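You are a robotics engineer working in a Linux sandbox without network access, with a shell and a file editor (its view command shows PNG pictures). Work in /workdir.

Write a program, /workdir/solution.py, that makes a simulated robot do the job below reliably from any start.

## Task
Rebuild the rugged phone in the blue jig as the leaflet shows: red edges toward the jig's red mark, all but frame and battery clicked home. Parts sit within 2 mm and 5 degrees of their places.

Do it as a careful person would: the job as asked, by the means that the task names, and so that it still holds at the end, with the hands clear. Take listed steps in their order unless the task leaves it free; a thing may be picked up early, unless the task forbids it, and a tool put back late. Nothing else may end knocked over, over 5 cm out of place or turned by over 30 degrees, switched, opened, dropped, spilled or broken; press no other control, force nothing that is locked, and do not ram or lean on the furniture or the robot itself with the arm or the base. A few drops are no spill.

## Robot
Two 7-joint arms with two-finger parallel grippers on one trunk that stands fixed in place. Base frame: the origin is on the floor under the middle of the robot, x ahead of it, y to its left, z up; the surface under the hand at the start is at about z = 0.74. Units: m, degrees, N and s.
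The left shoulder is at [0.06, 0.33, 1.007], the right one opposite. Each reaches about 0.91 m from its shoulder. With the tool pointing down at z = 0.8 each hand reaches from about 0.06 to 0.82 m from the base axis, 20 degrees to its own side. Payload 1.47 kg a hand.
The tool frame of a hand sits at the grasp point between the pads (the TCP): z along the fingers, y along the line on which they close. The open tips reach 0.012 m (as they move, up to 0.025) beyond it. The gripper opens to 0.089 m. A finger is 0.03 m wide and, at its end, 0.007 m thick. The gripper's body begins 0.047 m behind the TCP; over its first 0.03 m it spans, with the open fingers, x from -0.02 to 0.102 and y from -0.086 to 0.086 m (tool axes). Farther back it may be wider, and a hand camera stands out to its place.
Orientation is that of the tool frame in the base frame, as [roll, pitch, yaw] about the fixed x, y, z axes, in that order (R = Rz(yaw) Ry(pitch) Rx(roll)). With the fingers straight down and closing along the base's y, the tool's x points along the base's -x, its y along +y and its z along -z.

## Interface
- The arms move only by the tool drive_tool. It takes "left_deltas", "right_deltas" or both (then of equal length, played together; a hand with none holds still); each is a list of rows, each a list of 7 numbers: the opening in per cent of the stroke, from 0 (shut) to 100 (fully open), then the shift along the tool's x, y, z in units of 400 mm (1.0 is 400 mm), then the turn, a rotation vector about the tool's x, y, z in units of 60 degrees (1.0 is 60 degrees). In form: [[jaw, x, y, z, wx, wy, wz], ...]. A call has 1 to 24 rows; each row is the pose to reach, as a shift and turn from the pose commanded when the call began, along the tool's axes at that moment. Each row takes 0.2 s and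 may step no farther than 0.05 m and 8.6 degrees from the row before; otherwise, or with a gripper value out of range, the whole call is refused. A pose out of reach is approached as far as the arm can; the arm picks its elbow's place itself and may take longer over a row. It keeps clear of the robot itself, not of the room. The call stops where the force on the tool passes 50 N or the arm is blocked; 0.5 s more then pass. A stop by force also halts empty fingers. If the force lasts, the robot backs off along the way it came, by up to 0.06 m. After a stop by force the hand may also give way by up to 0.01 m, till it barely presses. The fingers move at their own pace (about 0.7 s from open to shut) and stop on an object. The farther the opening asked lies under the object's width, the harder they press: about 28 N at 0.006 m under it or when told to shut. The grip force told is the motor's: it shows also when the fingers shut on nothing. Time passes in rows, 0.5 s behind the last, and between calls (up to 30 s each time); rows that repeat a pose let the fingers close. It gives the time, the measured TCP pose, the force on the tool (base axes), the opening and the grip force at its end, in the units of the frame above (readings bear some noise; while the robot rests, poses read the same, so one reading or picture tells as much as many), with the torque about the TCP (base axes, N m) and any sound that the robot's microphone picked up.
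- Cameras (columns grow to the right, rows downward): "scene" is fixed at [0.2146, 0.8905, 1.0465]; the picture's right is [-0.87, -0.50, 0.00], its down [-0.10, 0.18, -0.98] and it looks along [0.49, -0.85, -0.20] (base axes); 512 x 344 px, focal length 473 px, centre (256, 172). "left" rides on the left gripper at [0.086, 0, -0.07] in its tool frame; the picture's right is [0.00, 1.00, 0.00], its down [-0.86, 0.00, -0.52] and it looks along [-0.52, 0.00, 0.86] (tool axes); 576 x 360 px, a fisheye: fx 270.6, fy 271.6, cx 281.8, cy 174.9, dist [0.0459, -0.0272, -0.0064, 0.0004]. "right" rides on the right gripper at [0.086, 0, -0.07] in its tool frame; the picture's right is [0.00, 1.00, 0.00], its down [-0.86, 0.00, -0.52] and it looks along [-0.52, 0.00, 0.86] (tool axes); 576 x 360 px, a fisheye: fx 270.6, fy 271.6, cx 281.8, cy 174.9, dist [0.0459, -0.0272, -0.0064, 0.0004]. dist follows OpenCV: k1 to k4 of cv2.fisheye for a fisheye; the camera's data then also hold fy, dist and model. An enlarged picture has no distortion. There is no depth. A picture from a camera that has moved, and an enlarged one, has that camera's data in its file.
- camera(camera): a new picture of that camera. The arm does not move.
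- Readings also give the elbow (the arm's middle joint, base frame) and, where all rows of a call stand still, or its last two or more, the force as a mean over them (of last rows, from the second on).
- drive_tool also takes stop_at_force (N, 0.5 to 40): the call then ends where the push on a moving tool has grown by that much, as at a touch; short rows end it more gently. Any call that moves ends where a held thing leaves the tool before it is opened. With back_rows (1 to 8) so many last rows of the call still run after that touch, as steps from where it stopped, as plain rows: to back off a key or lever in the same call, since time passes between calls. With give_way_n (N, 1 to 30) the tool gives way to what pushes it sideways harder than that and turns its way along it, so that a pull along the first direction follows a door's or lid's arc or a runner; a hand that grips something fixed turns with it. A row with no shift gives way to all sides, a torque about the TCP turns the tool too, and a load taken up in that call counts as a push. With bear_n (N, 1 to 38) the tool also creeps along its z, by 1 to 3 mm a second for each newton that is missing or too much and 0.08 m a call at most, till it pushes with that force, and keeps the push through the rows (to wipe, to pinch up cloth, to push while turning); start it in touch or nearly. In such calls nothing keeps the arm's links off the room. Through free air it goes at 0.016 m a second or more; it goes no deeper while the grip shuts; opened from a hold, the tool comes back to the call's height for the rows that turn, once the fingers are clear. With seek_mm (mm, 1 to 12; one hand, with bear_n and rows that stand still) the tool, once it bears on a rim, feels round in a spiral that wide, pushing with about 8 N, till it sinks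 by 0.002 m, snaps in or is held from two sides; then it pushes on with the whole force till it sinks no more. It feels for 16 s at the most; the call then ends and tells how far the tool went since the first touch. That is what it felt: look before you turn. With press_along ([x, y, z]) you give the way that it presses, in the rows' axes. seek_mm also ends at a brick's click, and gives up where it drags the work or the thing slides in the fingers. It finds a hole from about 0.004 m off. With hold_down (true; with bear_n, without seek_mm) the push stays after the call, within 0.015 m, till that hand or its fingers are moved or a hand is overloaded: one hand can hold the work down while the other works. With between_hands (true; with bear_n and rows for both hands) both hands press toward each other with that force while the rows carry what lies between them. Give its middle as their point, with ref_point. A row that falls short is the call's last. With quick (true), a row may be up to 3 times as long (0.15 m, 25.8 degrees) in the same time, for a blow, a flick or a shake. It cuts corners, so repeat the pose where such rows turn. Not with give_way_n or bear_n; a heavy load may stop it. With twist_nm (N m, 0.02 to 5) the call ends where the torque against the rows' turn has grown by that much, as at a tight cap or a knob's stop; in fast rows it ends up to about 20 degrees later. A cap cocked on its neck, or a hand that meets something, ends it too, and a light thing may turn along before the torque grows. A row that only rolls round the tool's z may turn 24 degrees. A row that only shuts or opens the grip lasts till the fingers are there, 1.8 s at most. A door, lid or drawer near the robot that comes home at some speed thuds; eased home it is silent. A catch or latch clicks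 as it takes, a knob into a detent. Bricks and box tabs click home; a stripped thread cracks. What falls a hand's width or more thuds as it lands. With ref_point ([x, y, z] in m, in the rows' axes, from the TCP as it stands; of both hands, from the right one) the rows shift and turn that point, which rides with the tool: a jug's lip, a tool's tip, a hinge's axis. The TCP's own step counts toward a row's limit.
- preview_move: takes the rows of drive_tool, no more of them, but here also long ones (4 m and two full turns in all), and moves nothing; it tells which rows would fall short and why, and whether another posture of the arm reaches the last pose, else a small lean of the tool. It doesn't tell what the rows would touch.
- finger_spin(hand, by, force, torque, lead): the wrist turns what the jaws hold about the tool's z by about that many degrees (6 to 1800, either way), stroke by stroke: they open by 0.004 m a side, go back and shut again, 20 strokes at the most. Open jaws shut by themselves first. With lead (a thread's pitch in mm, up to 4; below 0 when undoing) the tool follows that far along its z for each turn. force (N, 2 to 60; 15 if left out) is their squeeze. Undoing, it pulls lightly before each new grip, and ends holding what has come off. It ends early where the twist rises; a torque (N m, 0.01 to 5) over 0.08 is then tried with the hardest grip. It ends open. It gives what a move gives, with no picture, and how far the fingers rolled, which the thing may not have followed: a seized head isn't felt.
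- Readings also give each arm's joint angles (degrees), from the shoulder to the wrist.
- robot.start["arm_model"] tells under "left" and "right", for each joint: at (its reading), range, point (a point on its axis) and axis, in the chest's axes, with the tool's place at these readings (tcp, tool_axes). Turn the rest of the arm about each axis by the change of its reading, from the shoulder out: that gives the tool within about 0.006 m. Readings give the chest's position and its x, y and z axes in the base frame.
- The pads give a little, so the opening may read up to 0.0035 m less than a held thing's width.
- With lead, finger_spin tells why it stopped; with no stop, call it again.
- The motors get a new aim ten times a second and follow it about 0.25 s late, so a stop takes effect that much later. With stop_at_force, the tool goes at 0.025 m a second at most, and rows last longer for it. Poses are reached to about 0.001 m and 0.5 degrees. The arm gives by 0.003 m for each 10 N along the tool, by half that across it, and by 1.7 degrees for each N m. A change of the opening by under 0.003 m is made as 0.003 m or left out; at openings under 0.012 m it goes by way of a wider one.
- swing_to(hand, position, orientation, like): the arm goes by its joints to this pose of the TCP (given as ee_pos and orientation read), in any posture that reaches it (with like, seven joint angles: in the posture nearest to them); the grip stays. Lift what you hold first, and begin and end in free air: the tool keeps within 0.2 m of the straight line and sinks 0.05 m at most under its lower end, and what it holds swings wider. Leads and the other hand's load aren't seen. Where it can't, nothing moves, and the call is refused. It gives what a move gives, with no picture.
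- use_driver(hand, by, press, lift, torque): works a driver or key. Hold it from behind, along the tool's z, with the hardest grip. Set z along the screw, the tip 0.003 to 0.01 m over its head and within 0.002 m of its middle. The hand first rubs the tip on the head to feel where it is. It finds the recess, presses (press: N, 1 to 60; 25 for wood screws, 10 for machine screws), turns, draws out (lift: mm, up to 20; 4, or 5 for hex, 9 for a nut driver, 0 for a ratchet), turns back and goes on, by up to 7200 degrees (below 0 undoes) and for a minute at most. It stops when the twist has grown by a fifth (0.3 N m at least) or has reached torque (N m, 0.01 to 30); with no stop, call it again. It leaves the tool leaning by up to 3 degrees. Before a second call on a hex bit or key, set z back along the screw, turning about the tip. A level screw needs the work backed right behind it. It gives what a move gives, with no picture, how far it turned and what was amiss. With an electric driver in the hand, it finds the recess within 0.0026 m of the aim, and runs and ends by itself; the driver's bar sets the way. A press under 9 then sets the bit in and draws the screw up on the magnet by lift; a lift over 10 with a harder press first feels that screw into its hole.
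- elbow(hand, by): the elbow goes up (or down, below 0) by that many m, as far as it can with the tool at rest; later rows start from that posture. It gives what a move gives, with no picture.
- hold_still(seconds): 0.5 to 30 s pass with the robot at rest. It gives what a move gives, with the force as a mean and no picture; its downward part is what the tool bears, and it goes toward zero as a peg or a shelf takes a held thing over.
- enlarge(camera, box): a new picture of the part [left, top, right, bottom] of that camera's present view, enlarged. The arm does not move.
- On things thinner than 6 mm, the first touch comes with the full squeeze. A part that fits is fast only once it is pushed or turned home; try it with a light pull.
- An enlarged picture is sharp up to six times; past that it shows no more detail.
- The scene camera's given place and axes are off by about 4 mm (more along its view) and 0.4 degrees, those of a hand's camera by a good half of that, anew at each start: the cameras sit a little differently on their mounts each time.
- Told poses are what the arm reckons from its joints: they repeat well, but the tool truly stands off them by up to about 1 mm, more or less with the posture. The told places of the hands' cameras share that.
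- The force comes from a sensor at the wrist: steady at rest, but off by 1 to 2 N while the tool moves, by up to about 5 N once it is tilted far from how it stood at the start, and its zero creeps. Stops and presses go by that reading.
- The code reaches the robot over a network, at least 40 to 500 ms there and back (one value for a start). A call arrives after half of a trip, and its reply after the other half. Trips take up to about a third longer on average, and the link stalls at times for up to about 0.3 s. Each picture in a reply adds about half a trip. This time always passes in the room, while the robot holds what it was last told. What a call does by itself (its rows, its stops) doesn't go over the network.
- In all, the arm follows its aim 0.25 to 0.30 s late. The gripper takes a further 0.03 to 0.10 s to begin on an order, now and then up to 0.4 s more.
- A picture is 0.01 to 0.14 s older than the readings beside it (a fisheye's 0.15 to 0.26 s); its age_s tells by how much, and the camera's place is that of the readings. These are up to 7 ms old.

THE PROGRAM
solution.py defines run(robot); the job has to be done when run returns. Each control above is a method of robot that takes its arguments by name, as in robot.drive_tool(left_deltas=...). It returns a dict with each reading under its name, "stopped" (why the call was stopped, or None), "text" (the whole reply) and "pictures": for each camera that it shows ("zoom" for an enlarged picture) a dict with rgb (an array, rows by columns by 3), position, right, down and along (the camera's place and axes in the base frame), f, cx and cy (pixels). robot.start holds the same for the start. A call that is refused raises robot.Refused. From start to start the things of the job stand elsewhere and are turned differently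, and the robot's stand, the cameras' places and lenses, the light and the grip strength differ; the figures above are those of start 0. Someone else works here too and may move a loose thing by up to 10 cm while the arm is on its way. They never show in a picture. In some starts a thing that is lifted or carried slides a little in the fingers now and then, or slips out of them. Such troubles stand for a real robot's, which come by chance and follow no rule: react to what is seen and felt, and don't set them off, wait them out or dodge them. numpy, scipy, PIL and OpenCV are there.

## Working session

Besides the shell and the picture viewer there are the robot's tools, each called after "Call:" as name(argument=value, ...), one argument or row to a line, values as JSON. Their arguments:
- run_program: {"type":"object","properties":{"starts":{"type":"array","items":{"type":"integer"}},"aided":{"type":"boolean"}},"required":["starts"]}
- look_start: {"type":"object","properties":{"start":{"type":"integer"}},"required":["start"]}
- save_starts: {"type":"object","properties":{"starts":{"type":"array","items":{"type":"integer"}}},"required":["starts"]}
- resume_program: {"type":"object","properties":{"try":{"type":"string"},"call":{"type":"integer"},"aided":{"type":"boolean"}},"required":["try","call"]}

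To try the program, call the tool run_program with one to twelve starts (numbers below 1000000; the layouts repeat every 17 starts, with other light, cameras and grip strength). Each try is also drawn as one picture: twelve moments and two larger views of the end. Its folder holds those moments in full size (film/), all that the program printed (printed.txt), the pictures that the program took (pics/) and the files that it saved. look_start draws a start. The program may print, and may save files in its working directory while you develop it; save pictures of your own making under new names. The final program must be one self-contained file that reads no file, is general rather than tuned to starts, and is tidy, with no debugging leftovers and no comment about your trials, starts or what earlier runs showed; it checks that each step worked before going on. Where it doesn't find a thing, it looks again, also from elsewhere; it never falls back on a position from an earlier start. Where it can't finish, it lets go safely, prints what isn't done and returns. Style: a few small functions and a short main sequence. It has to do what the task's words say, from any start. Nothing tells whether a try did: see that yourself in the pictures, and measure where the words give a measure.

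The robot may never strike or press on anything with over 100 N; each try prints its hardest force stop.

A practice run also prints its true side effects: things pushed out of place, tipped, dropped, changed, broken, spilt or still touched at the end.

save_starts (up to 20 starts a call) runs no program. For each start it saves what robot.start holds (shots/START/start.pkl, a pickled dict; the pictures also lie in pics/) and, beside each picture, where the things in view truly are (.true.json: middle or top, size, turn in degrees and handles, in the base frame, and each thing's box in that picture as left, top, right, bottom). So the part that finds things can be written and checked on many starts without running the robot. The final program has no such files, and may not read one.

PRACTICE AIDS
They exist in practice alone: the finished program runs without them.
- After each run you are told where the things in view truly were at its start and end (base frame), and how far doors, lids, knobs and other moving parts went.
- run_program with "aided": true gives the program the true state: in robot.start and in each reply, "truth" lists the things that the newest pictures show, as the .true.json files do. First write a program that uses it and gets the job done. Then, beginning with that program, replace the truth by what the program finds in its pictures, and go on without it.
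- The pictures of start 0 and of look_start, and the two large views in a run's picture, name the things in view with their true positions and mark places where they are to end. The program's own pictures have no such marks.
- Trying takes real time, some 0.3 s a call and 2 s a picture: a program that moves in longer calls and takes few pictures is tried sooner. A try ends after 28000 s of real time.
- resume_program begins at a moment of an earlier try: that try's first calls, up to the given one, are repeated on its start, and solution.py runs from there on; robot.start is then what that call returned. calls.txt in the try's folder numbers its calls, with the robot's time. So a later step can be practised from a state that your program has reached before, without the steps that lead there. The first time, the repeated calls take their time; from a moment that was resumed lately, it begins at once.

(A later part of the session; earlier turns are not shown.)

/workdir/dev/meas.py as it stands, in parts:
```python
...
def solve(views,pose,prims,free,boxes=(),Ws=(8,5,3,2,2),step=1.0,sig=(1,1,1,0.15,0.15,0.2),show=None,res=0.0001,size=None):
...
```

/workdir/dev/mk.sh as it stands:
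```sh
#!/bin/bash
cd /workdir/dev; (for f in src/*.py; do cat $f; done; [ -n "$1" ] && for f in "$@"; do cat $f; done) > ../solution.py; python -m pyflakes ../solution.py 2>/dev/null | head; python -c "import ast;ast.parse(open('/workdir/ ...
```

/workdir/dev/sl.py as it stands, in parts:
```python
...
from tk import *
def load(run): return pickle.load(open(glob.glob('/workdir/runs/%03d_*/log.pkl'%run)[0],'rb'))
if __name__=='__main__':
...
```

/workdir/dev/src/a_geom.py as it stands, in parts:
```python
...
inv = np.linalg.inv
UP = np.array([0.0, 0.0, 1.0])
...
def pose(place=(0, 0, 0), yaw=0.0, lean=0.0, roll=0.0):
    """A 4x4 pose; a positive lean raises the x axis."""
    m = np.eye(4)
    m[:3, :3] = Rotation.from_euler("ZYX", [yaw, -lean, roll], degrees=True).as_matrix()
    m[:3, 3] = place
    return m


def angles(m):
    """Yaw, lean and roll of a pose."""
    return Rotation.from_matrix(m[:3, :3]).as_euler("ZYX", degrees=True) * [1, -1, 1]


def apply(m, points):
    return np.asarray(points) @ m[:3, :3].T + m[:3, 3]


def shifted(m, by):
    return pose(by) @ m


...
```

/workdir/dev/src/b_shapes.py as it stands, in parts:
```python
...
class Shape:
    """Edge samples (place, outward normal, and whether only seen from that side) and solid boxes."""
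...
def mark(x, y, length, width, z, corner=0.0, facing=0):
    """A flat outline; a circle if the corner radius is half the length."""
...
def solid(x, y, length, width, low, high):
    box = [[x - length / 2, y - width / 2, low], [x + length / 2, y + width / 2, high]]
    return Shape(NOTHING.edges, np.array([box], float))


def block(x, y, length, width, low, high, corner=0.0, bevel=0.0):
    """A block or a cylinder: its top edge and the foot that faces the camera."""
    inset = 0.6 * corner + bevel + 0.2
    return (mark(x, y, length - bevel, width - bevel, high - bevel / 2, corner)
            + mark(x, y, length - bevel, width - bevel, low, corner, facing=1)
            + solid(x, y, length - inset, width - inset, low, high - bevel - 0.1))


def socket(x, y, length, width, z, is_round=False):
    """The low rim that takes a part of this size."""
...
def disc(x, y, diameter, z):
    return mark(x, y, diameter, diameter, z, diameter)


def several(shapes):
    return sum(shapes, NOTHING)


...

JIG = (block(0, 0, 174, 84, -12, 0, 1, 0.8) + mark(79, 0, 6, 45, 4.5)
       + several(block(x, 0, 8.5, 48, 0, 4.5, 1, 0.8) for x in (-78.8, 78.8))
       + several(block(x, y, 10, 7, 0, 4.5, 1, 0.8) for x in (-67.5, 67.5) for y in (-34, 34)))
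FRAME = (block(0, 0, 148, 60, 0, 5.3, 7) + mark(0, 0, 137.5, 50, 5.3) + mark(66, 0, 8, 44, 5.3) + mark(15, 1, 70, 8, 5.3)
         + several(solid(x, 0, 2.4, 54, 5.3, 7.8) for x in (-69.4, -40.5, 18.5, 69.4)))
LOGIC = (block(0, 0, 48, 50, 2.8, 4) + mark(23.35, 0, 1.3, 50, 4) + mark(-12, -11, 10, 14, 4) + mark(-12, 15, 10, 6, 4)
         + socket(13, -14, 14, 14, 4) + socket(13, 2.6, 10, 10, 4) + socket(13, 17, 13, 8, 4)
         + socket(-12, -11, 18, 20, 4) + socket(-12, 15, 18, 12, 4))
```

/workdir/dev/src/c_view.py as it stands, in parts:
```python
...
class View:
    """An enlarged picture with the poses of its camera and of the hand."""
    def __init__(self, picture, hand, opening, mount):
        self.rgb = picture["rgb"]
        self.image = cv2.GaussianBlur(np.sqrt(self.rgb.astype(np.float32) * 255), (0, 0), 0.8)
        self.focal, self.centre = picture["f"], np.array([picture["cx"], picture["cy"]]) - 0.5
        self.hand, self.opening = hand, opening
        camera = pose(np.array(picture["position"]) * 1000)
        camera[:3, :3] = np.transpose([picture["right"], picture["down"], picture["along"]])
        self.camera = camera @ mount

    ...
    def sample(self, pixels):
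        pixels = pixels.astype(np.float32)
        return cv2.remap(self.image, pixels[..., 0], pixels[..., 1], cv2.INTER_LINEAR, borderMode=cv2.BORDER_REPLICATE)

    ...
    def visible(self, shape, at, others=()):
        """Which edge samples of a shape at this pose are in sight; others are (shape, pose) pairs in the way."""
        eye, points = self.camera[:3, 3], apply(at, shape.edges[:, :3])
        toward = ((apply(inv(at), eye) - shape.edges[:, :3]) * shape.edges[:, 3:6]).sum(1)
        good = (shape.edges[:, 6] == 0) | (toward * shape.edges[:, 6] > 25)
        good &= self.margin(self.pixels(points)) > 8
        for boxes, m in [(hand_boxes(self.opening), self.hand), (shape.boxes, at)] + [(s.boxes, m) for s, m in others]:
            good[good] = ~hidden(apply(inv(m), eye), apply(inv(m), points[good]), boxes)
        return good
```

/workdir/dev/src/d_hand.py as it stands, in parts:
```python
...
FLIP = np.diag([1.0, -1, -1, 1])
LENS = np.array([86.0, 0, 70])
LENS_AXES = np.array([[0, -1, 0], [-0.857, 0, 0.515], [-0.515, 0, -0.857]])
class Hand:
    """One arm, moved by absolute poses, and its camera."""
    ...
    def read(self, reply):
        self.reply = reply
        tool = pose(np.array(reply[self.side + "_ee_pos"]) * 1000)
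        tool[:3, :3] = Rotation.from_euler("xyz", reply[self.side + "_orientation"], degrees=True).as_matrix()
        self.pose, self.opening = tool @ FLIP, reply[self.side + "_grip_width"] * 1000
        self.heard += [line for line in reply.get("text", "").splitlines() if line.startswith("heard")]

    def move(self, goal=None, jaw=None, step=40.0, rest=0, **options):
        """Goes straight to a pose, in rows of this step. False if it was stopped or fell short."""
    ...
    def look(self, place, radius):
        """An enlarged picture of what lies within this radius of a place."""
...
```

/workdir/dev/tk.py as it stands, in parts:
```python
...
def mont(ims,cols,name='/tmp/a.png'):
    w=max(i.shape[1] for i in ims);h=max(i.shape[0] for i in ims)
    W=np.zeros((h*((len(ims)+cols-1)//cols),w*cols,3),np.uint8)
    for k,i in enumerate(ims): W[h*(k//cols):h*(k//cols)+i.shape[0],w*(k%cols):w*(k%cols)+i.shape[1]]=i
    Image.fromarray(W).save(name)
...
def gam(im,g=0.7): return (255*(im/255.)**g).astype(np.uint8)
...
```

View /tmp/a.png

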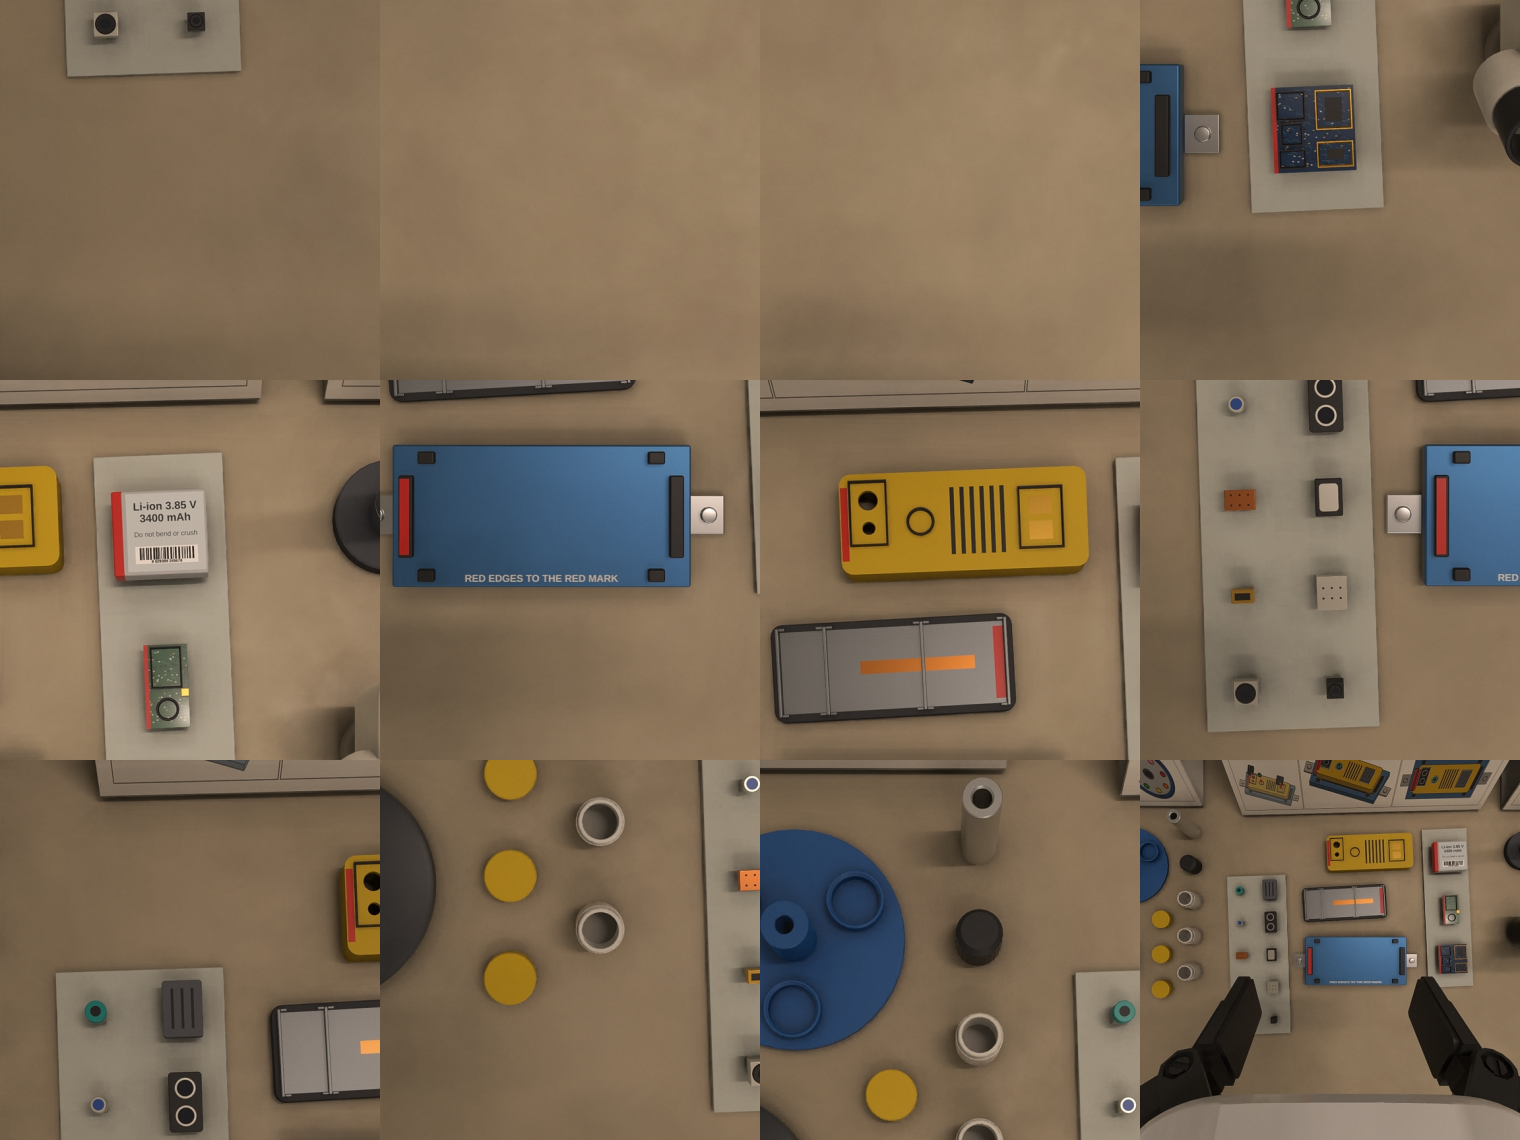

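```bash
cd /workdir/dev/src; cat >> c_view.py <<'EOF'


def edge_field(views, middle, half, resolution):
    """Edge directions (as doubled angles, strength 0 to 1) on a level square around the middle."""
    line = np.arange(-half, half + 1) * resolution
    ground = np.dstack([*np.meshgrid(line, line), np.zeros((len(line),) * 2)]) + middle
    field, best = np.zeros((len(line), len(line), 2), np.float32), np.full(ground.shape[:2], 3.0)
    for view in views:
        pixels = view.pixels(ground)
        margin, image = view.margin(pixels), view.sample(pixels)
        dx, dy = (cv2.Sobel(image, cv2.CV_32F, *d, scale=0.125) for d in ((1, 0), (0, 1)))
        tensor = np.dstack([(dx * dx - dy * dy).sum(2), 2 * (dx * dy).sum(2)])
        power = (dx * dx + dy * dy).sum(2)
        local = cv2.GaussianBlur(power, (0, 0), 1.5)
        field[margin > best] = (tensor / (0.6 * power + 0.6 * local + 12)[..., None])[margin > best]
        best = np.maximum(best, margin)
    return cv2.GaussianBlur(field, (0, 0), 0.7)


def search(views, shape, guess, reach, turns, resolution, others=(), keep=1):
    """The best (score, pose) matches of a shape within reach of a guess and at these turns from it."""
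    eye = np.mean([view.camera[:3, 3] for view in views], axis=0)
    middle = guess[:3, 3] + UP * np.median(shape.edges[:, 2])
    size = int((np.linalg.norm(shape.edges[:, :2], axis=1).max() + np.ptp(shape.edges[:, 2])) / resolution) + 4
    span = int(reach / resolution)
    field = edge_field(views, middle, span + size, resolution)
    best, best_turn = np.full((2 * span + 1,) * 2, -1.0), np.zeros((2 * span + 1,) * 2)
    for turn in turns:
        at = guess @ pose(yaw=turn)
        edges = shape.edges[views[0].visible(shape, at, others) if len(views) == 1 else shape.edges[:, 6] == 0]
        rays = apply(at, edges[:, :3]) - eye
        cells = np.rint((eye + rays * (middle[2] - eye[2]) / rays[:, 2:] - middle) / resolution).astype(int)
        cells = cells.clip(-size, size) + size
        double = 2 * (np.arctan2(edges[:, 4], edges[:, 3]) + np.radians(angles(at)[0]))
        template = np.zeros((2 * size + 1, 2 * size + 1, 2), np.float32)
        np.add.at(template, (cells[:, 1], cells[:, 0]), np.c_[np.cos(double), np.sin(double)])
        score = cv2.matchTemplate(field, template, cv2.TM_CCORR) / max(len(edges), 30)
        best_turn[score > best] = turn
        best = np.maximum(best, score)
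    found = []
    for _ in range(keep):
        row, column = np.unravel_index(best.argmax(), best.shape)
        offset = np.array([column - span, row - span, 0]) * resolution
        found.append((best[row, column], shifted(guess, offset) @ pose(yaw=best_turn[row, column])))
        cv2.circle(best, (int(column), int(row)), size // 2, -1.0, -1)
    return found


def nearest_edges(view, edges, at, reach):
    """For each sample, the picture's edge across it within reach (pixels): its place, normal and weight."""
    start = view.pixels(apply(at, edges[:, :3]))
    along = view.pixels(apply(at, edges[:, :3] + 0.1 * np.cross(UP, edges[:, 3:6]))) - start
    along /= np.linalg.norm(along, axis=1, keepdims=True)
    normal = along[:, ::-1] * [1, -1]
    across = np.arange(-reach - 1, reach + 1.1, 0.5)
    grid = (start[:, None, None] + normal[:, None, None] * across[:, None, None]
            + along[:, None, None] * np.arange(-2, 3)[:, None])
    profile = view.sample(grid.reshape(len(start), -1, 2)).reshape(len(start), len(across), 5, 3).mean(2)
    slope = np.linalg.norm(profile[:, 2:] - profile[:, :-2], axis=2)
    before, here, after, across = slope[:, :-2], slope[:, 1:-1], slope[:, 2:], across[2:-2]
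    merit = here * (here >= before) * (here > after) * np.exp(-(across / reach) ** 2)
    pick = np.arange(len(start)), merit.argmax(1)
    bend = np.minimum(before[pick] - 2 * here[pick] + after[pick], -1e-6)
    offset = across[pick[1]] + np.clip(0.25 * (before[pick] - after[pick]) / bend, -0.5, 0.5)
    return start + normal * offset[:, None], normal, np.clip(here[pick] / 6 - 0.3, 0, 1) * (merit[pick] > 0)


def nudge(values):
    return pose(values[:3], *values[3:])


def fit(views, shape, guess, doubt, others=(), mount_doubt=None):
    """Lays a shape on the pictures' edges. doubt: how far x, y, z, yaw, lean and roll may be from the guess.

    Returns the pose, the share of the samples that lie on an edge, and the correction of the camera's mount.
    """
    doubt = np.r_[doubt, mount_doubt or []]
    values = np.zeros(12)
    seen = [(view, shape.edges[view.visible(shape, guess, others)]) for view in views]
    seen = [(view, edges) for view, edges in seen if len(edges) > 8]
    if not seen:
        return guess, 0.0, np.eye(4)
    for reach in (6, 4, 3, 2, 2):
        found = [nearest_edges(view, edges, guess @ nudge(values[:6]), reach) if not mount_doubt else None for view, edges in seen]
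EOF
python - <<'EOF'
s=open('c_view.py').read()
i=s.index('def nearest_edges')
s=s[:i]+'''def nearest_edges(view, start, ahead, reach):
    """The picture's edges across these short lines, within reach (pixels): places, normals and weights."""
    along = (ahead - start) / np.linalg.norm(ahead - start, axis=1, keepdims=True)
    normal = along[:, ::-1] * [1, -1]
    across = np.arange(-reach - 1, reach + 1.1, 0.5)
    grid = (start[:, None, None] + normal[:, None, None] * across[:, None, None]
            + along[:, None, None] * np.arange(-2, 3)[:, None])
    profile = view.sample(grid.reshape(len(start), -1, 2)).reshape(len(start), len(across), 5, 3).mean(2)
    slope = np.linalg.norm(profile[:, 2:] - profile[:, :-2], axis=2)
    before, here, after, across = slope[:, :-2], slope[:, 1:-1], slope[:, 2:], across[2:-2]
    merit = here * (here >= before) * (here > after) * np.exp(-(across / reach) ** 2)
    pick = np.arange(len(start)), merit.argmax(1)
    bend = np.minimum(before[pick] - 2 * here[pick] + after[pick], -1e-6)
    offset = across[pick[1]] + np.clip(0.25 * (before[pick] - after[pick]) / bend, -0.5, 0.5)
    return start + normal * offset[:, None], normal, np.clip(here[pick] / 6 - 0.3, 0, 1) * (merit[pick] > 0)


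def nudge(values):
    return pose(values[:3], *values[3:])


def fit(views, shape, guess, doubt, others=(), reaches=(6, 4, 3, 2, 2)):
    """Lays a shape on the pictures' edges.

    doubt tells how far x, y, z, yaw, lean and roll may lie from the guess; six more free the camera's mount.
    Returns the pose, the share of the samples that lie on an edge, and the correction of the mount.
    """
    seen = [(view, shape.edges[view.visible(shape, guess, others)]) for view in views]
    seen = [(view, edges) for view, edges in seen if len(edges) > 8]
    if not seen:
        return guess, 0.0, np.eye(4)
    values, free = np.zeros(12), len(doubt)

    def project(values, slide=0.0):
        at, mount = guess @ nudge(values[:6]), nudge(values[6:])
        return [view.pixels(apply(at, edges[:, :3] + slide * np.cross(UP, edges[:, 3:6])), mount) for view, edges in seen]

    for reach in reaches:
        lines = zip(seen, project(values), project(values, 0.1))
        place, normal, weight = map(np.concatenate, zip(*(nearest_edges(v, a, b, reach) for (v, _), a, b in lines)))
        now = np.vstack(project(values))
        slopes = np.transpose([((np.vstack(project(values + 0.01 * axis)) - now) * normal).sum(1) * 100
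                               for axis in np.eye(12)[:free]])
        miss, change, prior = ((place - now) * normal).sum(1), np.zeros(free), 4 / np.square(doubt)
        for _ in range(4):
            trust = weight / (1 + ((miss - slopes @ change) / (reach / 3)) ** 2)
            change = np.linalg.solve(slopes.T * trust @ slopes + np.diag(prior), slopes.T * trust @ miss - prior * values[:free])
        values[:free] += change
    share = np.mean((weight > 0.3) & (abs(miss - slopes @ change) < 1.2))
    return guess @ nudge(values[:6]), share, nudge(values[6:])


'''
open('c_view.py','w').write(s)
s=open('b_shapes.py').read()
s=s[:s.index('JIG = ')]+'''JIG = (block(0, 0, 174, 84, -12, 0, 1, 0.8) + mark(79, 0, 6, 45, 4.5)
       + several(block(x, 0, 8.5, 48, 0, 4.5, 1, 0.8) for x in (-78.8, 78.8))
       + several(block(x, y, 10, 7, 0, 4.5, 1, 0.8) for x in (-67.5, 67.5) for y in (-34, 34)))
FRAME = (block(0, 0, 148, 60, 0, 5.3, 7) + mark(0, 0, 137.5, 50, 5.3) + mark(66, 0, 8, 44, 5.3) + mark(15, 1, 70, 8, 5.3)
         + several(solid(x, 0, 2.4, 54, 5.3, 7.8) for x in (-69.4, -40.5, 18.5, 69.4)))
LOGIC = (block(0, 0, 48, 50, 2, 3.2) + mark(22.75, 0, 2.5, 50, 3.2) + mark(-12, -11, 10, 14, 3.2) + mark(-12, 15, 10, 6, 3.2)
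         + socket(13, -14, 14, 14, 3.2) + socket(13, 2.6, 10, 10, 3.2) + socket(13, 17, 13, 8, 3.2)
         + socket(-12, -11, 18, 20, 3.2) + socket(-12, 15, 18, 12, 3.2))
CHARGER = (block(0, 0, 26, 50, 2, 3.2) + mark(11.75, 0, 2.5, 50, 3.2) + block(-10.7, 4.3, 4.4, 4.5, 3.2, 4.6)
           + socket(0, -11, 16, 22, 3.2) + socket(0, 14, 10, 10, 3.2, True))
BATTERY = block(0, 0, 56, 50, 0, 9, 1, 0.6) + mark(25, 0, 6, 49, 9, 1)
SHELL = (block(0, 0, 148, 60, 0, 13.2, 7) + mark(71.3, 0, 4.2, 44, 13.2) + disc(57, 2.6, 7.7, 13.2) + disc(57, -14, 11.7, 13.2)
         + several(mark(6 * i - 23.3, 0, 2.6, 40, 13.2) for i in range(6))
         + several(mark(-46, y, 14, 11, 13.2) for y in (-7.5, 7.5))
         + socket(-46, 0, 24, 34, 13.2) + socket(57, -6, 20, 36, 13.2) + socket(26, 0, 13, 13, 13.2, True))
WIDE_CAMERA = block(0, 0, 10, 10, 0, 5.2) + disc(0, 0, 7.7, 6) + disc(0, 0, 4.3, 6)
MAIN_CAMERA = block(0, 0, 14, 14, 0, 5.2) + disc(0, 0, 12, 6) + disc(0, 0, 6.4, 6)
EARPIECE = block(0, 0, 13, 8, 0, 5.6) + mark(0, 0, 9, 4, 5.6)
SPEAKER = block(0, 0, 16, 22, 0, 6, 0.5) + mark(0, 0, 11, 16, 6, 2)
MOTOR = block(0, 0, 10, 10, 0, 5, 5, 0.4) + disc(0, 0, 6.8, 5)
LENS_COVER = block(0, 0, 20, 36, 0, 4, 2) + several(disc(0, y, d, 4) for y in (-8.3, 8.3) for d in (10, 12.4))
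SENSOR = block(0, 0, 13, 13, 0, 4.5, 6.5, 0.4) + disc(0, 0, 6.4, 4.5)
HATCH = block(0, 0, 24, 34, 0, 4, 2) + several(mark(x, 0, 1.6, 24, 4) for x in (-6, 0, 6))


'''
open('b_shapes.py','w').write(s)
EOF
cd ..; cat > lib.py <<'EOF'
import glob,pickle
exec(''.join(open(f).read() for f in sorted(glob.glob('/workdir/dev/src/*.py'))))
from tk import mont,gam,grid
np.set_printoptions(suppress=True,precision=2,linewidth=200)
def mkview(d,mount=np.eye(4)):
    if 'camera' in d:
        c=d['camera']; p=dict(rgb=d['rgb'],f=d['f'],cx=d['centre'][0]+.5,cy=d['centre'][1]+.5,position=c[:3,3]/1000,right=c[:3,0],down=c[:3,1],along=c[:3,2]); v=View(p,d['hand'],d['opening'],mount)
    else:
        H=np.eye(4)
        if 'tcp' in d: H[:3,:3]=d['R']; H[:3,3]=d['tcp']; H=H@FLIP
        else:
            A=np.array([d['right'],d['down'],d['along']]); H[:3,:3]=A.T@LENS_AXES; H[:3,3]=np.array(d['position'])*1000-H[:3,:3]@LENS
        v=View(d,H,d.get('w',88.7),mount)
    v.tag=d.get('tag'); return v
def loadlog(run,mount=np.eye(4)): return [mkview(d,mount) for d in pickle.load(open(glob.glob('/workdir/runs/%03d_*/log.pkl'%run)[0],'rb'))]
def six(m): return np.r_[m[:3,3],angles(m)]
def draw(v,items,scale=1.0,others=()):
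    im=cv2.resize(gam(v.rgb),None,fx=scale,fy=scale,interpolation=cv2.INTER_CUBIC if scale>1 else cv2.INTER_AREA)
    for k,(s,m) in enumerate(items):
        e=s.edges[v.visible(s,m,[o for o in list(items)+list(others) if o[0] is not s])]
        for q in (v.pixels(apply(m,e[:,:3]))+.5)*scale-.5: cv2.circle(im,tuple(int(a*16) for a in q),12,[(0,255,0),(255,0,255),(0,255,255)][k%3],-1,cv2.LINE_AA,4)
    cv2.putText(im,str(v.tag),(4,14),0,0.45,(255,255,0),1)
    return im
EOF
cat > c1.py <<'EOF'
from lib import *
D=pickle.load(open('D13.pkl','rb'))
V=[mkview(d) for d in D]
print(six(V[8].hand))
for nm,S,ids,g in (('frame',FRAME,range(8,17),pose((636,183.4,740),87)),('shell',SHELL,range(17,26),pose((731.7,200.5,740),88)),('jig',JIG,range(0,8),pose((524,210.6,752),90.2))):
    vs=[V[i] for i in ids]
    m,q,M=fit(vs,S,g,[5,5,1,2,.1,.1,2,2,2,.3,.3,.3],reaches=(14,12,10,8,6,4,3,2,2))
    print(nm,six(m),q,six(M))
EOF
time python c1.py
```

```text
[636.24 197.64 809.4  -90.08  -0.13   0.18]
frame [635.8  183.39 739.09  86.95   0.18   0.1 ] 0.723975506358926 [-1.56  1.69 -1.73  0.11 -0.09  0.36]
shell [731.52 200.36 739.37  87.68  -0.09   0.13] 0.792710108823915 [-0.43  1.55 -2.08  0.17  0.29  0.18]
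jig [524.51 210.91 751.75  90.02  -0.01   0.05] 0.8033065512978986 [-1.32  0.54 -1.73  0.09 -0.01  0.08]
real	0m1.935s
user	0m1.813s
sys	0m0.322s
```

```bash
cd /workdir/dev; cat > t_util.py <<'EOF'
import pickle
np.set_printoptions(suppress=True,precision=2,linewidth=200)
LOG=[]
def six(m): return np.r_[m[:3,3],angles(m)]
def shot(h,P,r,tag):
    v=h.look(P,r); LOG.append(dict(rgb=v.rgb,f=v.focal,centre=v.centre,hand=v.hand,opening=v.opening,camera=v.camera@inv(h.mount),tag=tag,joints=h.reply['left_joint angles']))
    pickle.dump(LOG,open('log.pkl','wb')); return v
EOF
cat > t_cal.py <<'EOF'
def run(robot):
    Hand(robot,'right').move(pose((300,-300,1060),180))
    h=Hand(robot,'left')
    for P,nm in (((524,211,752),'jig'),((636,183,745),'frame')):
        for hd in (180,90,0,-90):
            h.move(pose((P[0],P[1],850),hd),rest=3); shot(h,P,95,nm); print(nm,six(h.pose),h.reply['left_joint angles'])
    for hd,u in ((90,1),(-90,-1),(-90,1),(90,-1)):
        h.move(pose((524,211+u*66-60*np.sign(hd),830),hd),rest=3); shot(h,(524,211+u*66,752),48,'jigend')
    h.move(pose((524,211,830),90),rest=3); shot(h,(524,211,752),95,'rep'); print(h.reply['left_joint angles'])
    for by in (0.1,-0.2,-0.1):
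        h.read(robot.elbow(hand='left',by=by)); h.move(rest=3); shot(h,(524,211,752),95,'rep'); print(six(h.pose),h.reply['left_joint angles'],h.reply['left_elbow'])
    h.read(robot.elbow(hand='left',by=0.2))
    h.move(pose((524,211,790),90),jaw=0,rest=3); h.move(pose((524,211,770),90),step=1,stop_at_force=2); print('jig touch',six(h.pose),h.reply['left_force'])
    h.move(pose((524,211,830),90)); h.move(pose((420,211,830),0))
    for w in (13,56):
        for lean in (0,5,10,20,30,40):
            h.move(pose((420,211,778),0,lean),jaw=w,rest=3); h.move(pose((420,211,750),0,lean),step=1.5,stop_at_force=2); print(w,lean,six(h.pose),h.reply['left_force'],h.opening)
            h.move(shifted(h.aim,UP*12))
    h.move(shifted(h.aim,UP*50))
EOF
./mk.sh t_util.py t_cal.py
```

```text
(no output)
```

Call:
run_program(
  starts=[13],
  aided=true,
)

```text
start 13: the program ran to its end; ended at 151 s after 82 calls; force stops 0; side effects: none; picture: runs/015_start13/film.png
truly, at the start (base frame, m): screen frame middle [0.636, 0.182, 0.744], turned -93.0 degrees; thick battery middle [0.616, 0.034, 0.755], turned -89.0 degrees; logic board middle [0.441, 0.03, 0.753], turned -89.0 degrees; charging board middle [0.526, 0.032, 0.753], turned -89.0 degrees; main camera middle [0.491, 0.395, 0.754], turned -83.0 degrees; wide camera middle [0.497, 0.344, 0.754], turned -83.0 degrees; earpiece middle [0.546, 0.403, 0.754], turned -83.0 degrees; large shield middle [0.553, 0.351, 0.753], turned -83.0 degrees; small shield middle [0.602, 0.41, 0.753], turned -83.0 degrees; loudspeaker middle [0.609, 0.358, 0.754], turned -83.0 degrees; vibration motor middle [0.657, 0.417, 0.754], turned -83.0 degrees; back shell middle [0.732, 0.2, 0.747], turned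 -92.0 degrees; lens cover middle [0.664, 0.365, 0.753], turned -83.0 degrees; finger sensor middle [0.713, 0.424, 0.753], turned -83.0 degrees; card hatch middle [0.72, 0.372, 0.753], turned -83.0 degrees; microscope head middle [0.564, -0.085, 0.8], turned -90.0 degrees
truly, at the end (base frame, m): screen frame middle [0.636, 0.182, 0.744], turned -93.0 degrees; thick battery middle [0.616, 0.034, 0.755], turned -89.0 degrees; logic board middle [0.441, 0.03, 0.753], turned -89.0 degrees; charging board middle [0.526, 0.032, 0.753], turned -89.0 degrees; main camera middle [0.491, 0.395, 0.754], turned -83.0 degrees; wide camera middle [0.497, 0.344, 0.754], turned -83.0 degrees; earpiece middle [0.546, 0.403, 0.754], turned -83.0 degrees; large shield middle [0.553, 0.351, 0.753], turned -83.0 degrees; small shield middle [0.602, 0.41, 0.753], turned -83.0 degrees; loudspeaker middle [0.609, 0.358, 0.754], turned -83.0 degrees; vibration motor middle [0.657, 0.417, 0.754], turned -83.0 degrees; back shell middle [0.732, 0.2, 0.747], turned -92.0 degrees; lens cover middle [0.664, 0.365, 0.753], turned -83.0 degrees; finger sensor middle [0.713, 0.424, 0.753], turned -83.0 degrees; card hatch middle [0.72, 0.372, 0.753], turned -83.0 degrees; narrow parts board middle [0.531, 0.032, 0.745], turned -89.0 degrees
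jig [ 524.   210.4  849.8 -179.9    0.1   -0.1] [-98.4, -31.8, 107.6, 122.0, 38.1, 54.2, 167.5]
jig [523.8 211.6 849.7  90.    0.2   0.2] [-110.8, -19.6, 122.9, 123.3, 22.1, 48.2, 88.3]
jig [523.7 210.7 850.1   0.2  -0.2  -0. ] [-122.6, -15.1, 135.6, 123.8, 14.7, 46.4, 3.9]
jig [523.9 211.3 850.1 -90.   -0.    0. ] [-135.4, -12.6, 148.9, 124.2, 9.1, 45.4, -82.2]
frame [635.8 183.  849.9 179.8   0.3  -0.2] [-119.1, -52.1, 115.1, 91.3, 49.4, 69.8, 165.9]
frame [636.2 183.  849.8  90.   -0.    0.1] [-125.9, -43.3, 128.0, 92.7, 37.4, 63.0, 81.9]
frame [635.8 183.1 849.9   0.2  -0.3   0.1] [-136.8, -36.3, 143.9, 93.6, 24.1, 58.4, -0.3]
frame [635.7 182.8 850.  -90.1   0.1  -0.1] [-140.5, -34.6, 148.9, 94.2, 20.6, 57.1, -88.6]
[-99.9, -34.6, 109.6, 122.6, 42.1, 52.8, 74.7]
[524.2 211.  829.6  89.9   0.1   0.1] [-123.9, -17.8, 137.2, 124.5, 17.4, 43.7, 91.7] [0.1601, 0.2451, 1.274]
[524.  211.3 829.7  90.1  -0.    0. ] [-93.6, -76.2, 86.5, 118.9, 76.3, 86.4, 57.7] [0.1299, 0.0501, 1.08]
[524.1 210.9 829.8  90.1  -0.    0. ] [-97.3, -98.8, 75.0, 118.4, 90.8, 107.4, 55.7] [0.1469, 0.047, 0.9759]
jig touch [524.4 211.1 776.1  90.1   0.1   0.2] [-0.5, 0.2, 0.1]
13 0 [419.9 211.1 764.9  -0.2  -0.    0.1] [0.0, 0.1, 0.2] 12.8
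13 5 [420.  211.3 766.1  -0.2   5.    0. ] [0.4, 0.0, 0.0] 12.8
13 10 [420.3 211.2 767.2  -0.2   9.7   0.1] [0.2, 0.2, 0.1] 12.8
13 20 [419.7 211.1 768.3   0.2  19.8   0.1] [0.9, 0.1, 0.9] 12.8
13 30 [419.9 211.1 769.3   0.1  30.1  -0. ] [1.1, 0.4, 0.4] 12.8
13 40 [419.7 210.8 769.5   0.2  39.8  -0.1] [0.9, -0.2, 0.6] 12.8
56 0 [420.  211.  761.7   0.1   0.1   0. ] [0.1, 0.2, 0.5] 55.599999999999994
56 5 [419.9 211.6 762.6   0.1   4.9   0. ] [0.2, 0.1, 0.2] 55.599999999999994
56 10 [419.8 211.2 763.8  -0.    9.9   0.3] [0.1, 0.2, 0.4] 55.599999999999994
56 20 [420.  211.7 765.   -0.1  19.7   0.2] [0.7, 0.1, 1.2] 55.599999999999994
56 30 [420.1 211.4 766.4  -0.1  29.9   0.1] [1.2, 0.3, 0.6] 55.599999999999994
56 40 [420.2 211.1 767.    0.1  40.   -0.2] [1.2, -0.1, 0.4] 55.599999999999994
```

```bash
cd /workdir/dev; cat > c2.py <<'EOF'
from lib import *
V=loadlog(15)
for nm,S,ids,g in (('frame',FRAME,range(4,8),pose((636,183.4,739.6),87)),('jig',JIG,range(0,4),pose((524,210.6,752),90.2))):
    vs=[V[i] for i in ids]
    m,q,M=fit(vs,S,g,[5,5,.01,2,.01,.01,2,2,2,.3,.3,.3],reaches=(14,12,10,8,6,4,3,2,2))
    print(nm,six(m),q,six(M))
V=loadlog(15,M)
for i in [0,1,2,3,12,13,14,15]:
    m1,q,_=fit([V[i]],JIG,m,[3,3,3,2,.3,.3]); m2,q2,_=fit([V[i]],JIG,m,[3,3,.01,2,.01,.01]); print(i,six(m1),round(q,2),six(m2),round(q2,2))
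mont([draw(V[i],[(JIG,m)],1.3) for i in (8,9,10,11)],2)
EOF
time python c2.py
```

```text
frame [635.91 183.38 739.6   86.95  -0.     0.  ] 0.9034627492130115 [-0.73 -0.58 -2.29  0.02  0.15 -0.21]
jig [524.38 211.05 752.    90.13  -0.    -0.  ] 0.6991017964071856 [-1.2  -0.81 -1.78  0.03  0.   -0.35]
0 [524.41 211.01 752.3   90.13   0.02  -0.23] 0.81 [524.54 211.02 752.    90.12  -0.    -0.  ] 0.72
1 [524.38 211.28 751.3   90.12  -0.65   0.04] 0.82 [524.29 211.29 752.    90.21  -0.    -0.  ] 0.72
2 [524.2  211.25 751.59  90.13  -0.09   0.06] 0.8 [524.36 211.18 752.    90.08  -0.    -0.  ] 0.75
3 [524.01 210.62 751.24  90.03   0.63  -0.01] 0.8 [523.98 210.51 752.    90.04   0.    -0.  ] 0.71
12 [524.66 211.42 752.16  90.12  -0.66   0.01] 0.84 [524.64 210.81 752.    90.15  -0.    -0.  ] 0.72
13 [524.14 210.82 751.12  90.1   -0.42  -0.01] 0.82 [524.04 211.47 752.    90.2   -0.    -0.  ] 0.72
14 [525.45 210.83 752.83  90.06  -0.67  -0.1 ] 0.85 [525.27 210.91 752.    89.87  -0.    -0.  ] 0.62
15 [525.62 210.42 753.04  89.98  -0.73  -0.08] 0.87 [525.43 210.49 752.    89.77  -0.    -0.  ] 0.64
real	0m2.934s
user	0m2.919s
sys	0m0.142s
```

View /tmp/a.png

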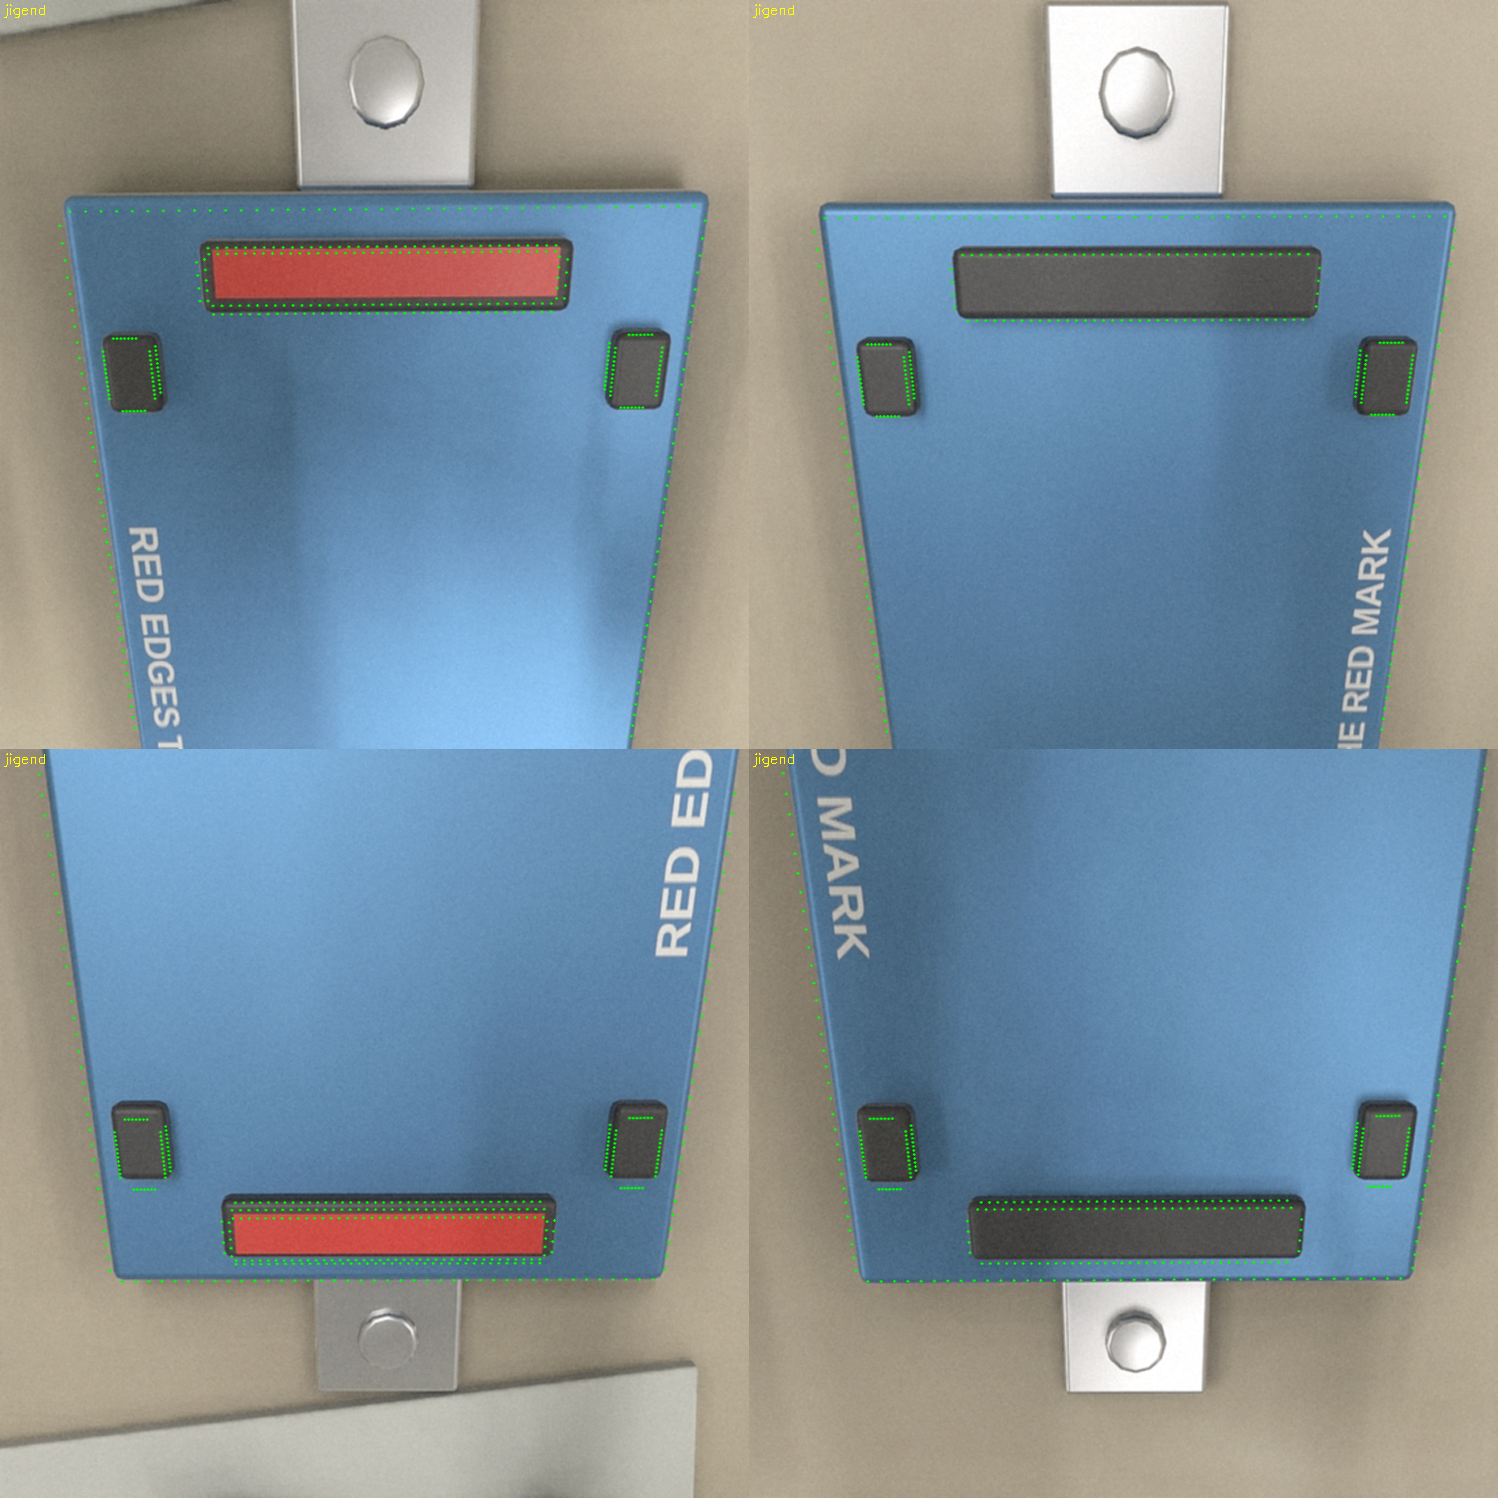

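```bash
cd /workdir/dev; python - <<'EOF'
s=open('src/c_view.py').read()
s=s.replace("good = (shape.edges[:, 6] == 0) | (toward * shape.edges[:, 6] > 25)","good = (toward - 15) * shape.edges[:, 6] >= 0")
s=s.replace("else shape.edges[:, 6] == 0]","else shape.edges[:, 6] <= 0]")
open('src/c_view.py','w').write(s)
s=open('src/b_shapes.py').read()
s=s.replace('''    """A block or a cylinder: its top edge and the foot that faces the camera."""
    inset = 0.6 * corner + bevel + 0.2
    return (mark(x, y, length - bevel, width - bevel, high - bevel / 2, corner)
            + mark(x, y, length - bevel, width - bevel, low, corner, facing=1)
''','''    """A block or a cylinder: its top edge (of a bevelled one only the outline) and the foot that faces the camera."""
    inset = 0.6 * corner + bevel + 0.2
    return (mark(x, y, length - bevel, width - bevel, high - bevel / 2, corner, facing=-1 if bevel else 0)
            + mark(x, y, length - bevel, width - bevel, low + bevel / 2, corner, facing=1)
''')
open('src/b_shapes.py','w').write(s)
EOF
cat > refine.py <<'EOF'
from lib import *
from scipy.optimize import least_squares
def refine(fn,par,groups,sig=(.4,.4,.4,.15,.1,.1),reaches=(8,6,4,3,2,2),psig=3,gs=(3,3,3,2,.1,.1),quiet=False):
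    """groups: list of (views,pose,others)"""
    names=list(par); p0=np.array([par[k] for k in names],float)+1e-3*np.random.RandomState(0).rand(len(names))
    VV=[(g,v) for g,G in enumerate(groups) for v in G[0]]
    nP,nG=len(names),len(groups); x=np.zeros(nP+6*nG+6*len(VV))
    pri=np.r_[np.full(nP,psig),np.tile(gs,nG),np.tile(sig,len(VV))]
    def at(x,i):
        g=VV[i][0]; return groups[g][1]@nudge(x[nP+6*g:nP+6*g+6])@nudge(x[nP+6*nG+6*i:][:6])
    sh=lambda x:fn(**dict(zip(names,p0+x[:nP])))
    for R in reaches:
        S=sh(x); dS=[(sh(x+1e-5*e).edges[:,:3]-S.edges[:,:3])/1e-5 for e in np.eye(len(x))[:nP]]
        A=[];b=[];w=[]
        for i,(g,v) in enumerate(VV):
            m=at(x,i); ok=v.visible(S,m,groups[g][2]); e=S.edges[ok]
            if len(e)<5: continue
            q=v.pixels(apply(m,e[:,:3])); pl,n,ww=nearest_edges(v,q,v.pixels(apply(m,e[:,:3]+.1*np.cross(UP,e[:,3:6]))),R)
            J=np.zeros((len(e),len(x)))
            for k in range(nP): J[:,k]=((v.pixels(apply(m,e[:,:3]+.01*dS[k][ok]))-q)*n).sum(1)*100
            for k in range(6):
                J[:,nP+6*g+k]=J[:,nP+6*nG+6*i+k]=((v.pixels(apply(m@nudge(np.eye(6)[k]*.01),e[:,:3]))-q)*n).sum(1)*100
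            A.append(J);b.append(((pl-q)*n).sum(1));w.append(ww)
        A=np.vstack(A);b=np.concatenate(b);w=np.concatenate(w); d=np.zeros(len(x)); P=2/pri**2
        for _ in range(5):
            t=w/(1+((b-A@d)/(R/3))**2); d=np.linalg.solve(A.T*t@A+np.diag(P),A.T*t@b-P*x)
        x+=d
    r=b-A@d
    print({k:round(float(a),2) for k,a in zip(names,p0+x[:nP])},'share %.2f mad %.2f'%(np.mean((w>.3)&(abs(r)<1.2)),np.median(abs(r[w>.3]))))
    if not quiet:
        for g in range(nG): print('  group',six(groups[g][1]@nudge(x[nP+6*g:nP+6*g+6])))
    return sh(x),[at(x,i) for i in range(len(VV))]
EOF
cat > c3.py <<'EOF'
from refine import *
M=nudge([-0.9,-0.7,-2.0,0.02,0.1,-0.25])
V=loadlog(15,M)
def frame(fw,fz,ru,rw,ol,ou,ov,ow,bz,tz):
    return (mark(0,0,148,60,tz,7,-1)+mark(0,0,148,60,bz,7,1) + mark(0, 0, 200, fw, 0,31) + mark(ru+4, 0, 8, rw, 0) + mark(ou, ov, ol, ow, 0)
         + several(solid(x, 0, 2.4, 54, 0, 2.5) for x in (-69.4, -40.5, 18.5, 69.4))+solid(0,0,144,57,-5,-.2))
def fr(fw,ru,rw,ol,ou,ov,ow,bz,tz):
    s=frame(fw,0,ru,rw,ol,ou,ov,ow,bz,tz); e=s.edges; return Shape(e[(abs(e[:,0])<80)&~((e[:,0]>68)&(abs(e[:,2])<1e-9))],s.boxes)
D=[mkview(d) for d in pickle.load(open('D13c.pkl','rb'))]
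S,ms=refine(fr,dict(fw=50,ru=62,rw=44,ol=70,ou=15,ov=1,ow=8,bz=-5.3,tz=0),[(V[4:8],pose((635.9,183.4,744.9),87),()),(D[8:17],pose((635.9,183.4,744.6),87),())])
def jig(L,W,pz,bu,bl,bw,bh,pu,pv,pl,pw,ph,ru,rl,rw,rz):
    return (block(0, 0, L, W, pz, 0, 1, 0.6) + mark(ru, 0, rl, rw, rz)
       + several(block(x, 0, bl, bw, 0, bh, 1, 0.6) for x in (-bu, bu))
       + several(block(x, y, pl, pw, 0, ph, 1, 0.6) for x in (-pu, pu) for y in (-pv, pv)))
S,ms=refine(jig,dict(L=174,W=84,pz=-12,bu=78.5,bl=8,bw=48,bh=3.5,pu=66.5,pv=33.7,pl=10,pw=6.5,ph=3.5,ru=78.5,rl=6,rw=45,rz=3.6),[(V[0:4]+V[8:16],pose((524.4,211,752),90.13),()),(D[0:8],pose((524.4,211,752),90.13),())],gs=(3,3,.05,2,.05,.05))
mont([draw(V[i],[(S,ms[i-4])],1.) for i in (8,10)],2)
EOF
time python c3.py
```

```text
{'fw': 50.23, 'ru': 62.02, 'rw': 44.08, 'ol': 69.98, 'ou': 14.99, 'ov': 0.98, 'ow': 8.0, 'bz': -5.37, 'tz': -0.77} share 0.99 mad 0.13
  group [635.84 183.45 744.79  86.95   0.08   0.02]
  group [635.81 183.39 744.42  87.05   0.04   0.05]
{'L': 174.68, 'W': 83.29, 'pz': -13.39, 'bu': 78.45, 'bl': 8.16, 'bw': 47.88, 'bh': 4.8, 'pu': 67.04, 'pv': 34.19, 'pl': 10.32, 'pw': 7.73, 'ph': 3.93, 'ru': 78.45, 'rl': 7.54, 'rw': 44.25, 'rz': 4.37} share 0.95 mad 0.21
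  group [524.56 211.04 752.02  90.02  -0.11   0.05]
  group [524.43 210.74 751.97  90.15  -0.03   0.04]
real	0m4.080s
user	0m5.283s
sys	0m0.489s
```

```bash
cd /workdir/dev; cat > c3.py <<'EOF'
from refine import *
M=nudge([-0.9,-0.7,-2.0,0.02,0.1,-0.25])
V=loadlog(15,M)
def jig(L,W,pz,bu,bl,bw,bh,pu,pv,pl,pw,ph,ru,rl,rw,rz):
    return (block(0, 0, L, W, pz, 0, 1, 0.6) + mark(ru, 0, rl, rw, rz)
       + several(block(x, 0, bl, bw, 0, bh, 1, 0.6) for x in (-bu, bu))
       + several(block(x, y, pl, pw, 0, ph, 1, 0.6) for x in (-pu, pu) for y in (-pv, pv)))
S,ms=refine(jig,dict(L=175,W=83.4,pz=-12,bu=78.4,bl=8,bw=48,bh=4,pu=67,pv=34.2,pl=10,pw=7.7,ph=4,ru=78.4,rl=6,rw=44.2,rz=4.1),[(V[0:4]+V[8:16],pose((524.5,211,752),90.05),())],gs=(3,3,.05,2,.05,.05),reaches=(4,3,3,2,2,2))
def patch(i,u,v):
    m=ms[i-4 if i>4 else i]; r=0.05
    g=np.dstack([*np.meshgrid(np.arange(-190,190)*r+u,-np.arange(-190,190)*r+v),np.zeros((380,380))])
    return np.clip(V[i].sample(V[i].pixels(apply(m,g))),0,255).astype(np.uint8)
ims=[]
for i in (8,10,9,11):
    im=draw(V[i],[(S,ms[i-4])],2.6); m=ms[i-4]; s=1 if i in (8,10) else -1
    c=(V[i].pixels(apply(m,[s*76,30,0]))*2.6).astype(int); x0=np.clip(c[0]-250,0,1497-500); y0=np.clip(c[1]-250,0,1497-500); ims.append(im[y0:y0+500,x0:x0+500])
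mont(ims[:3],3)
EOF
time python c3.py
```

```text
{'L': 174.84, 'W': 83.47, 'pz': -13.28, 'bu': 78.56, 'bl': 8.08, 'bw': 47.96, 'bh': 4.83, 'pu': 67.17, 'pv': 34.24, 'pl': 10.48, 'pw': 7.8, 'ph': 3.84, 'ru': 78.56, 'rl': 7.46, 'rw': 44.27, 'rz': 4.46} share 0.94 mad 0.19
  group [524.58 211.08 751.99  90.03  -0.11   0.05]
real	0m2.256s
user	0m3.060s
sys	0m0.096s
```

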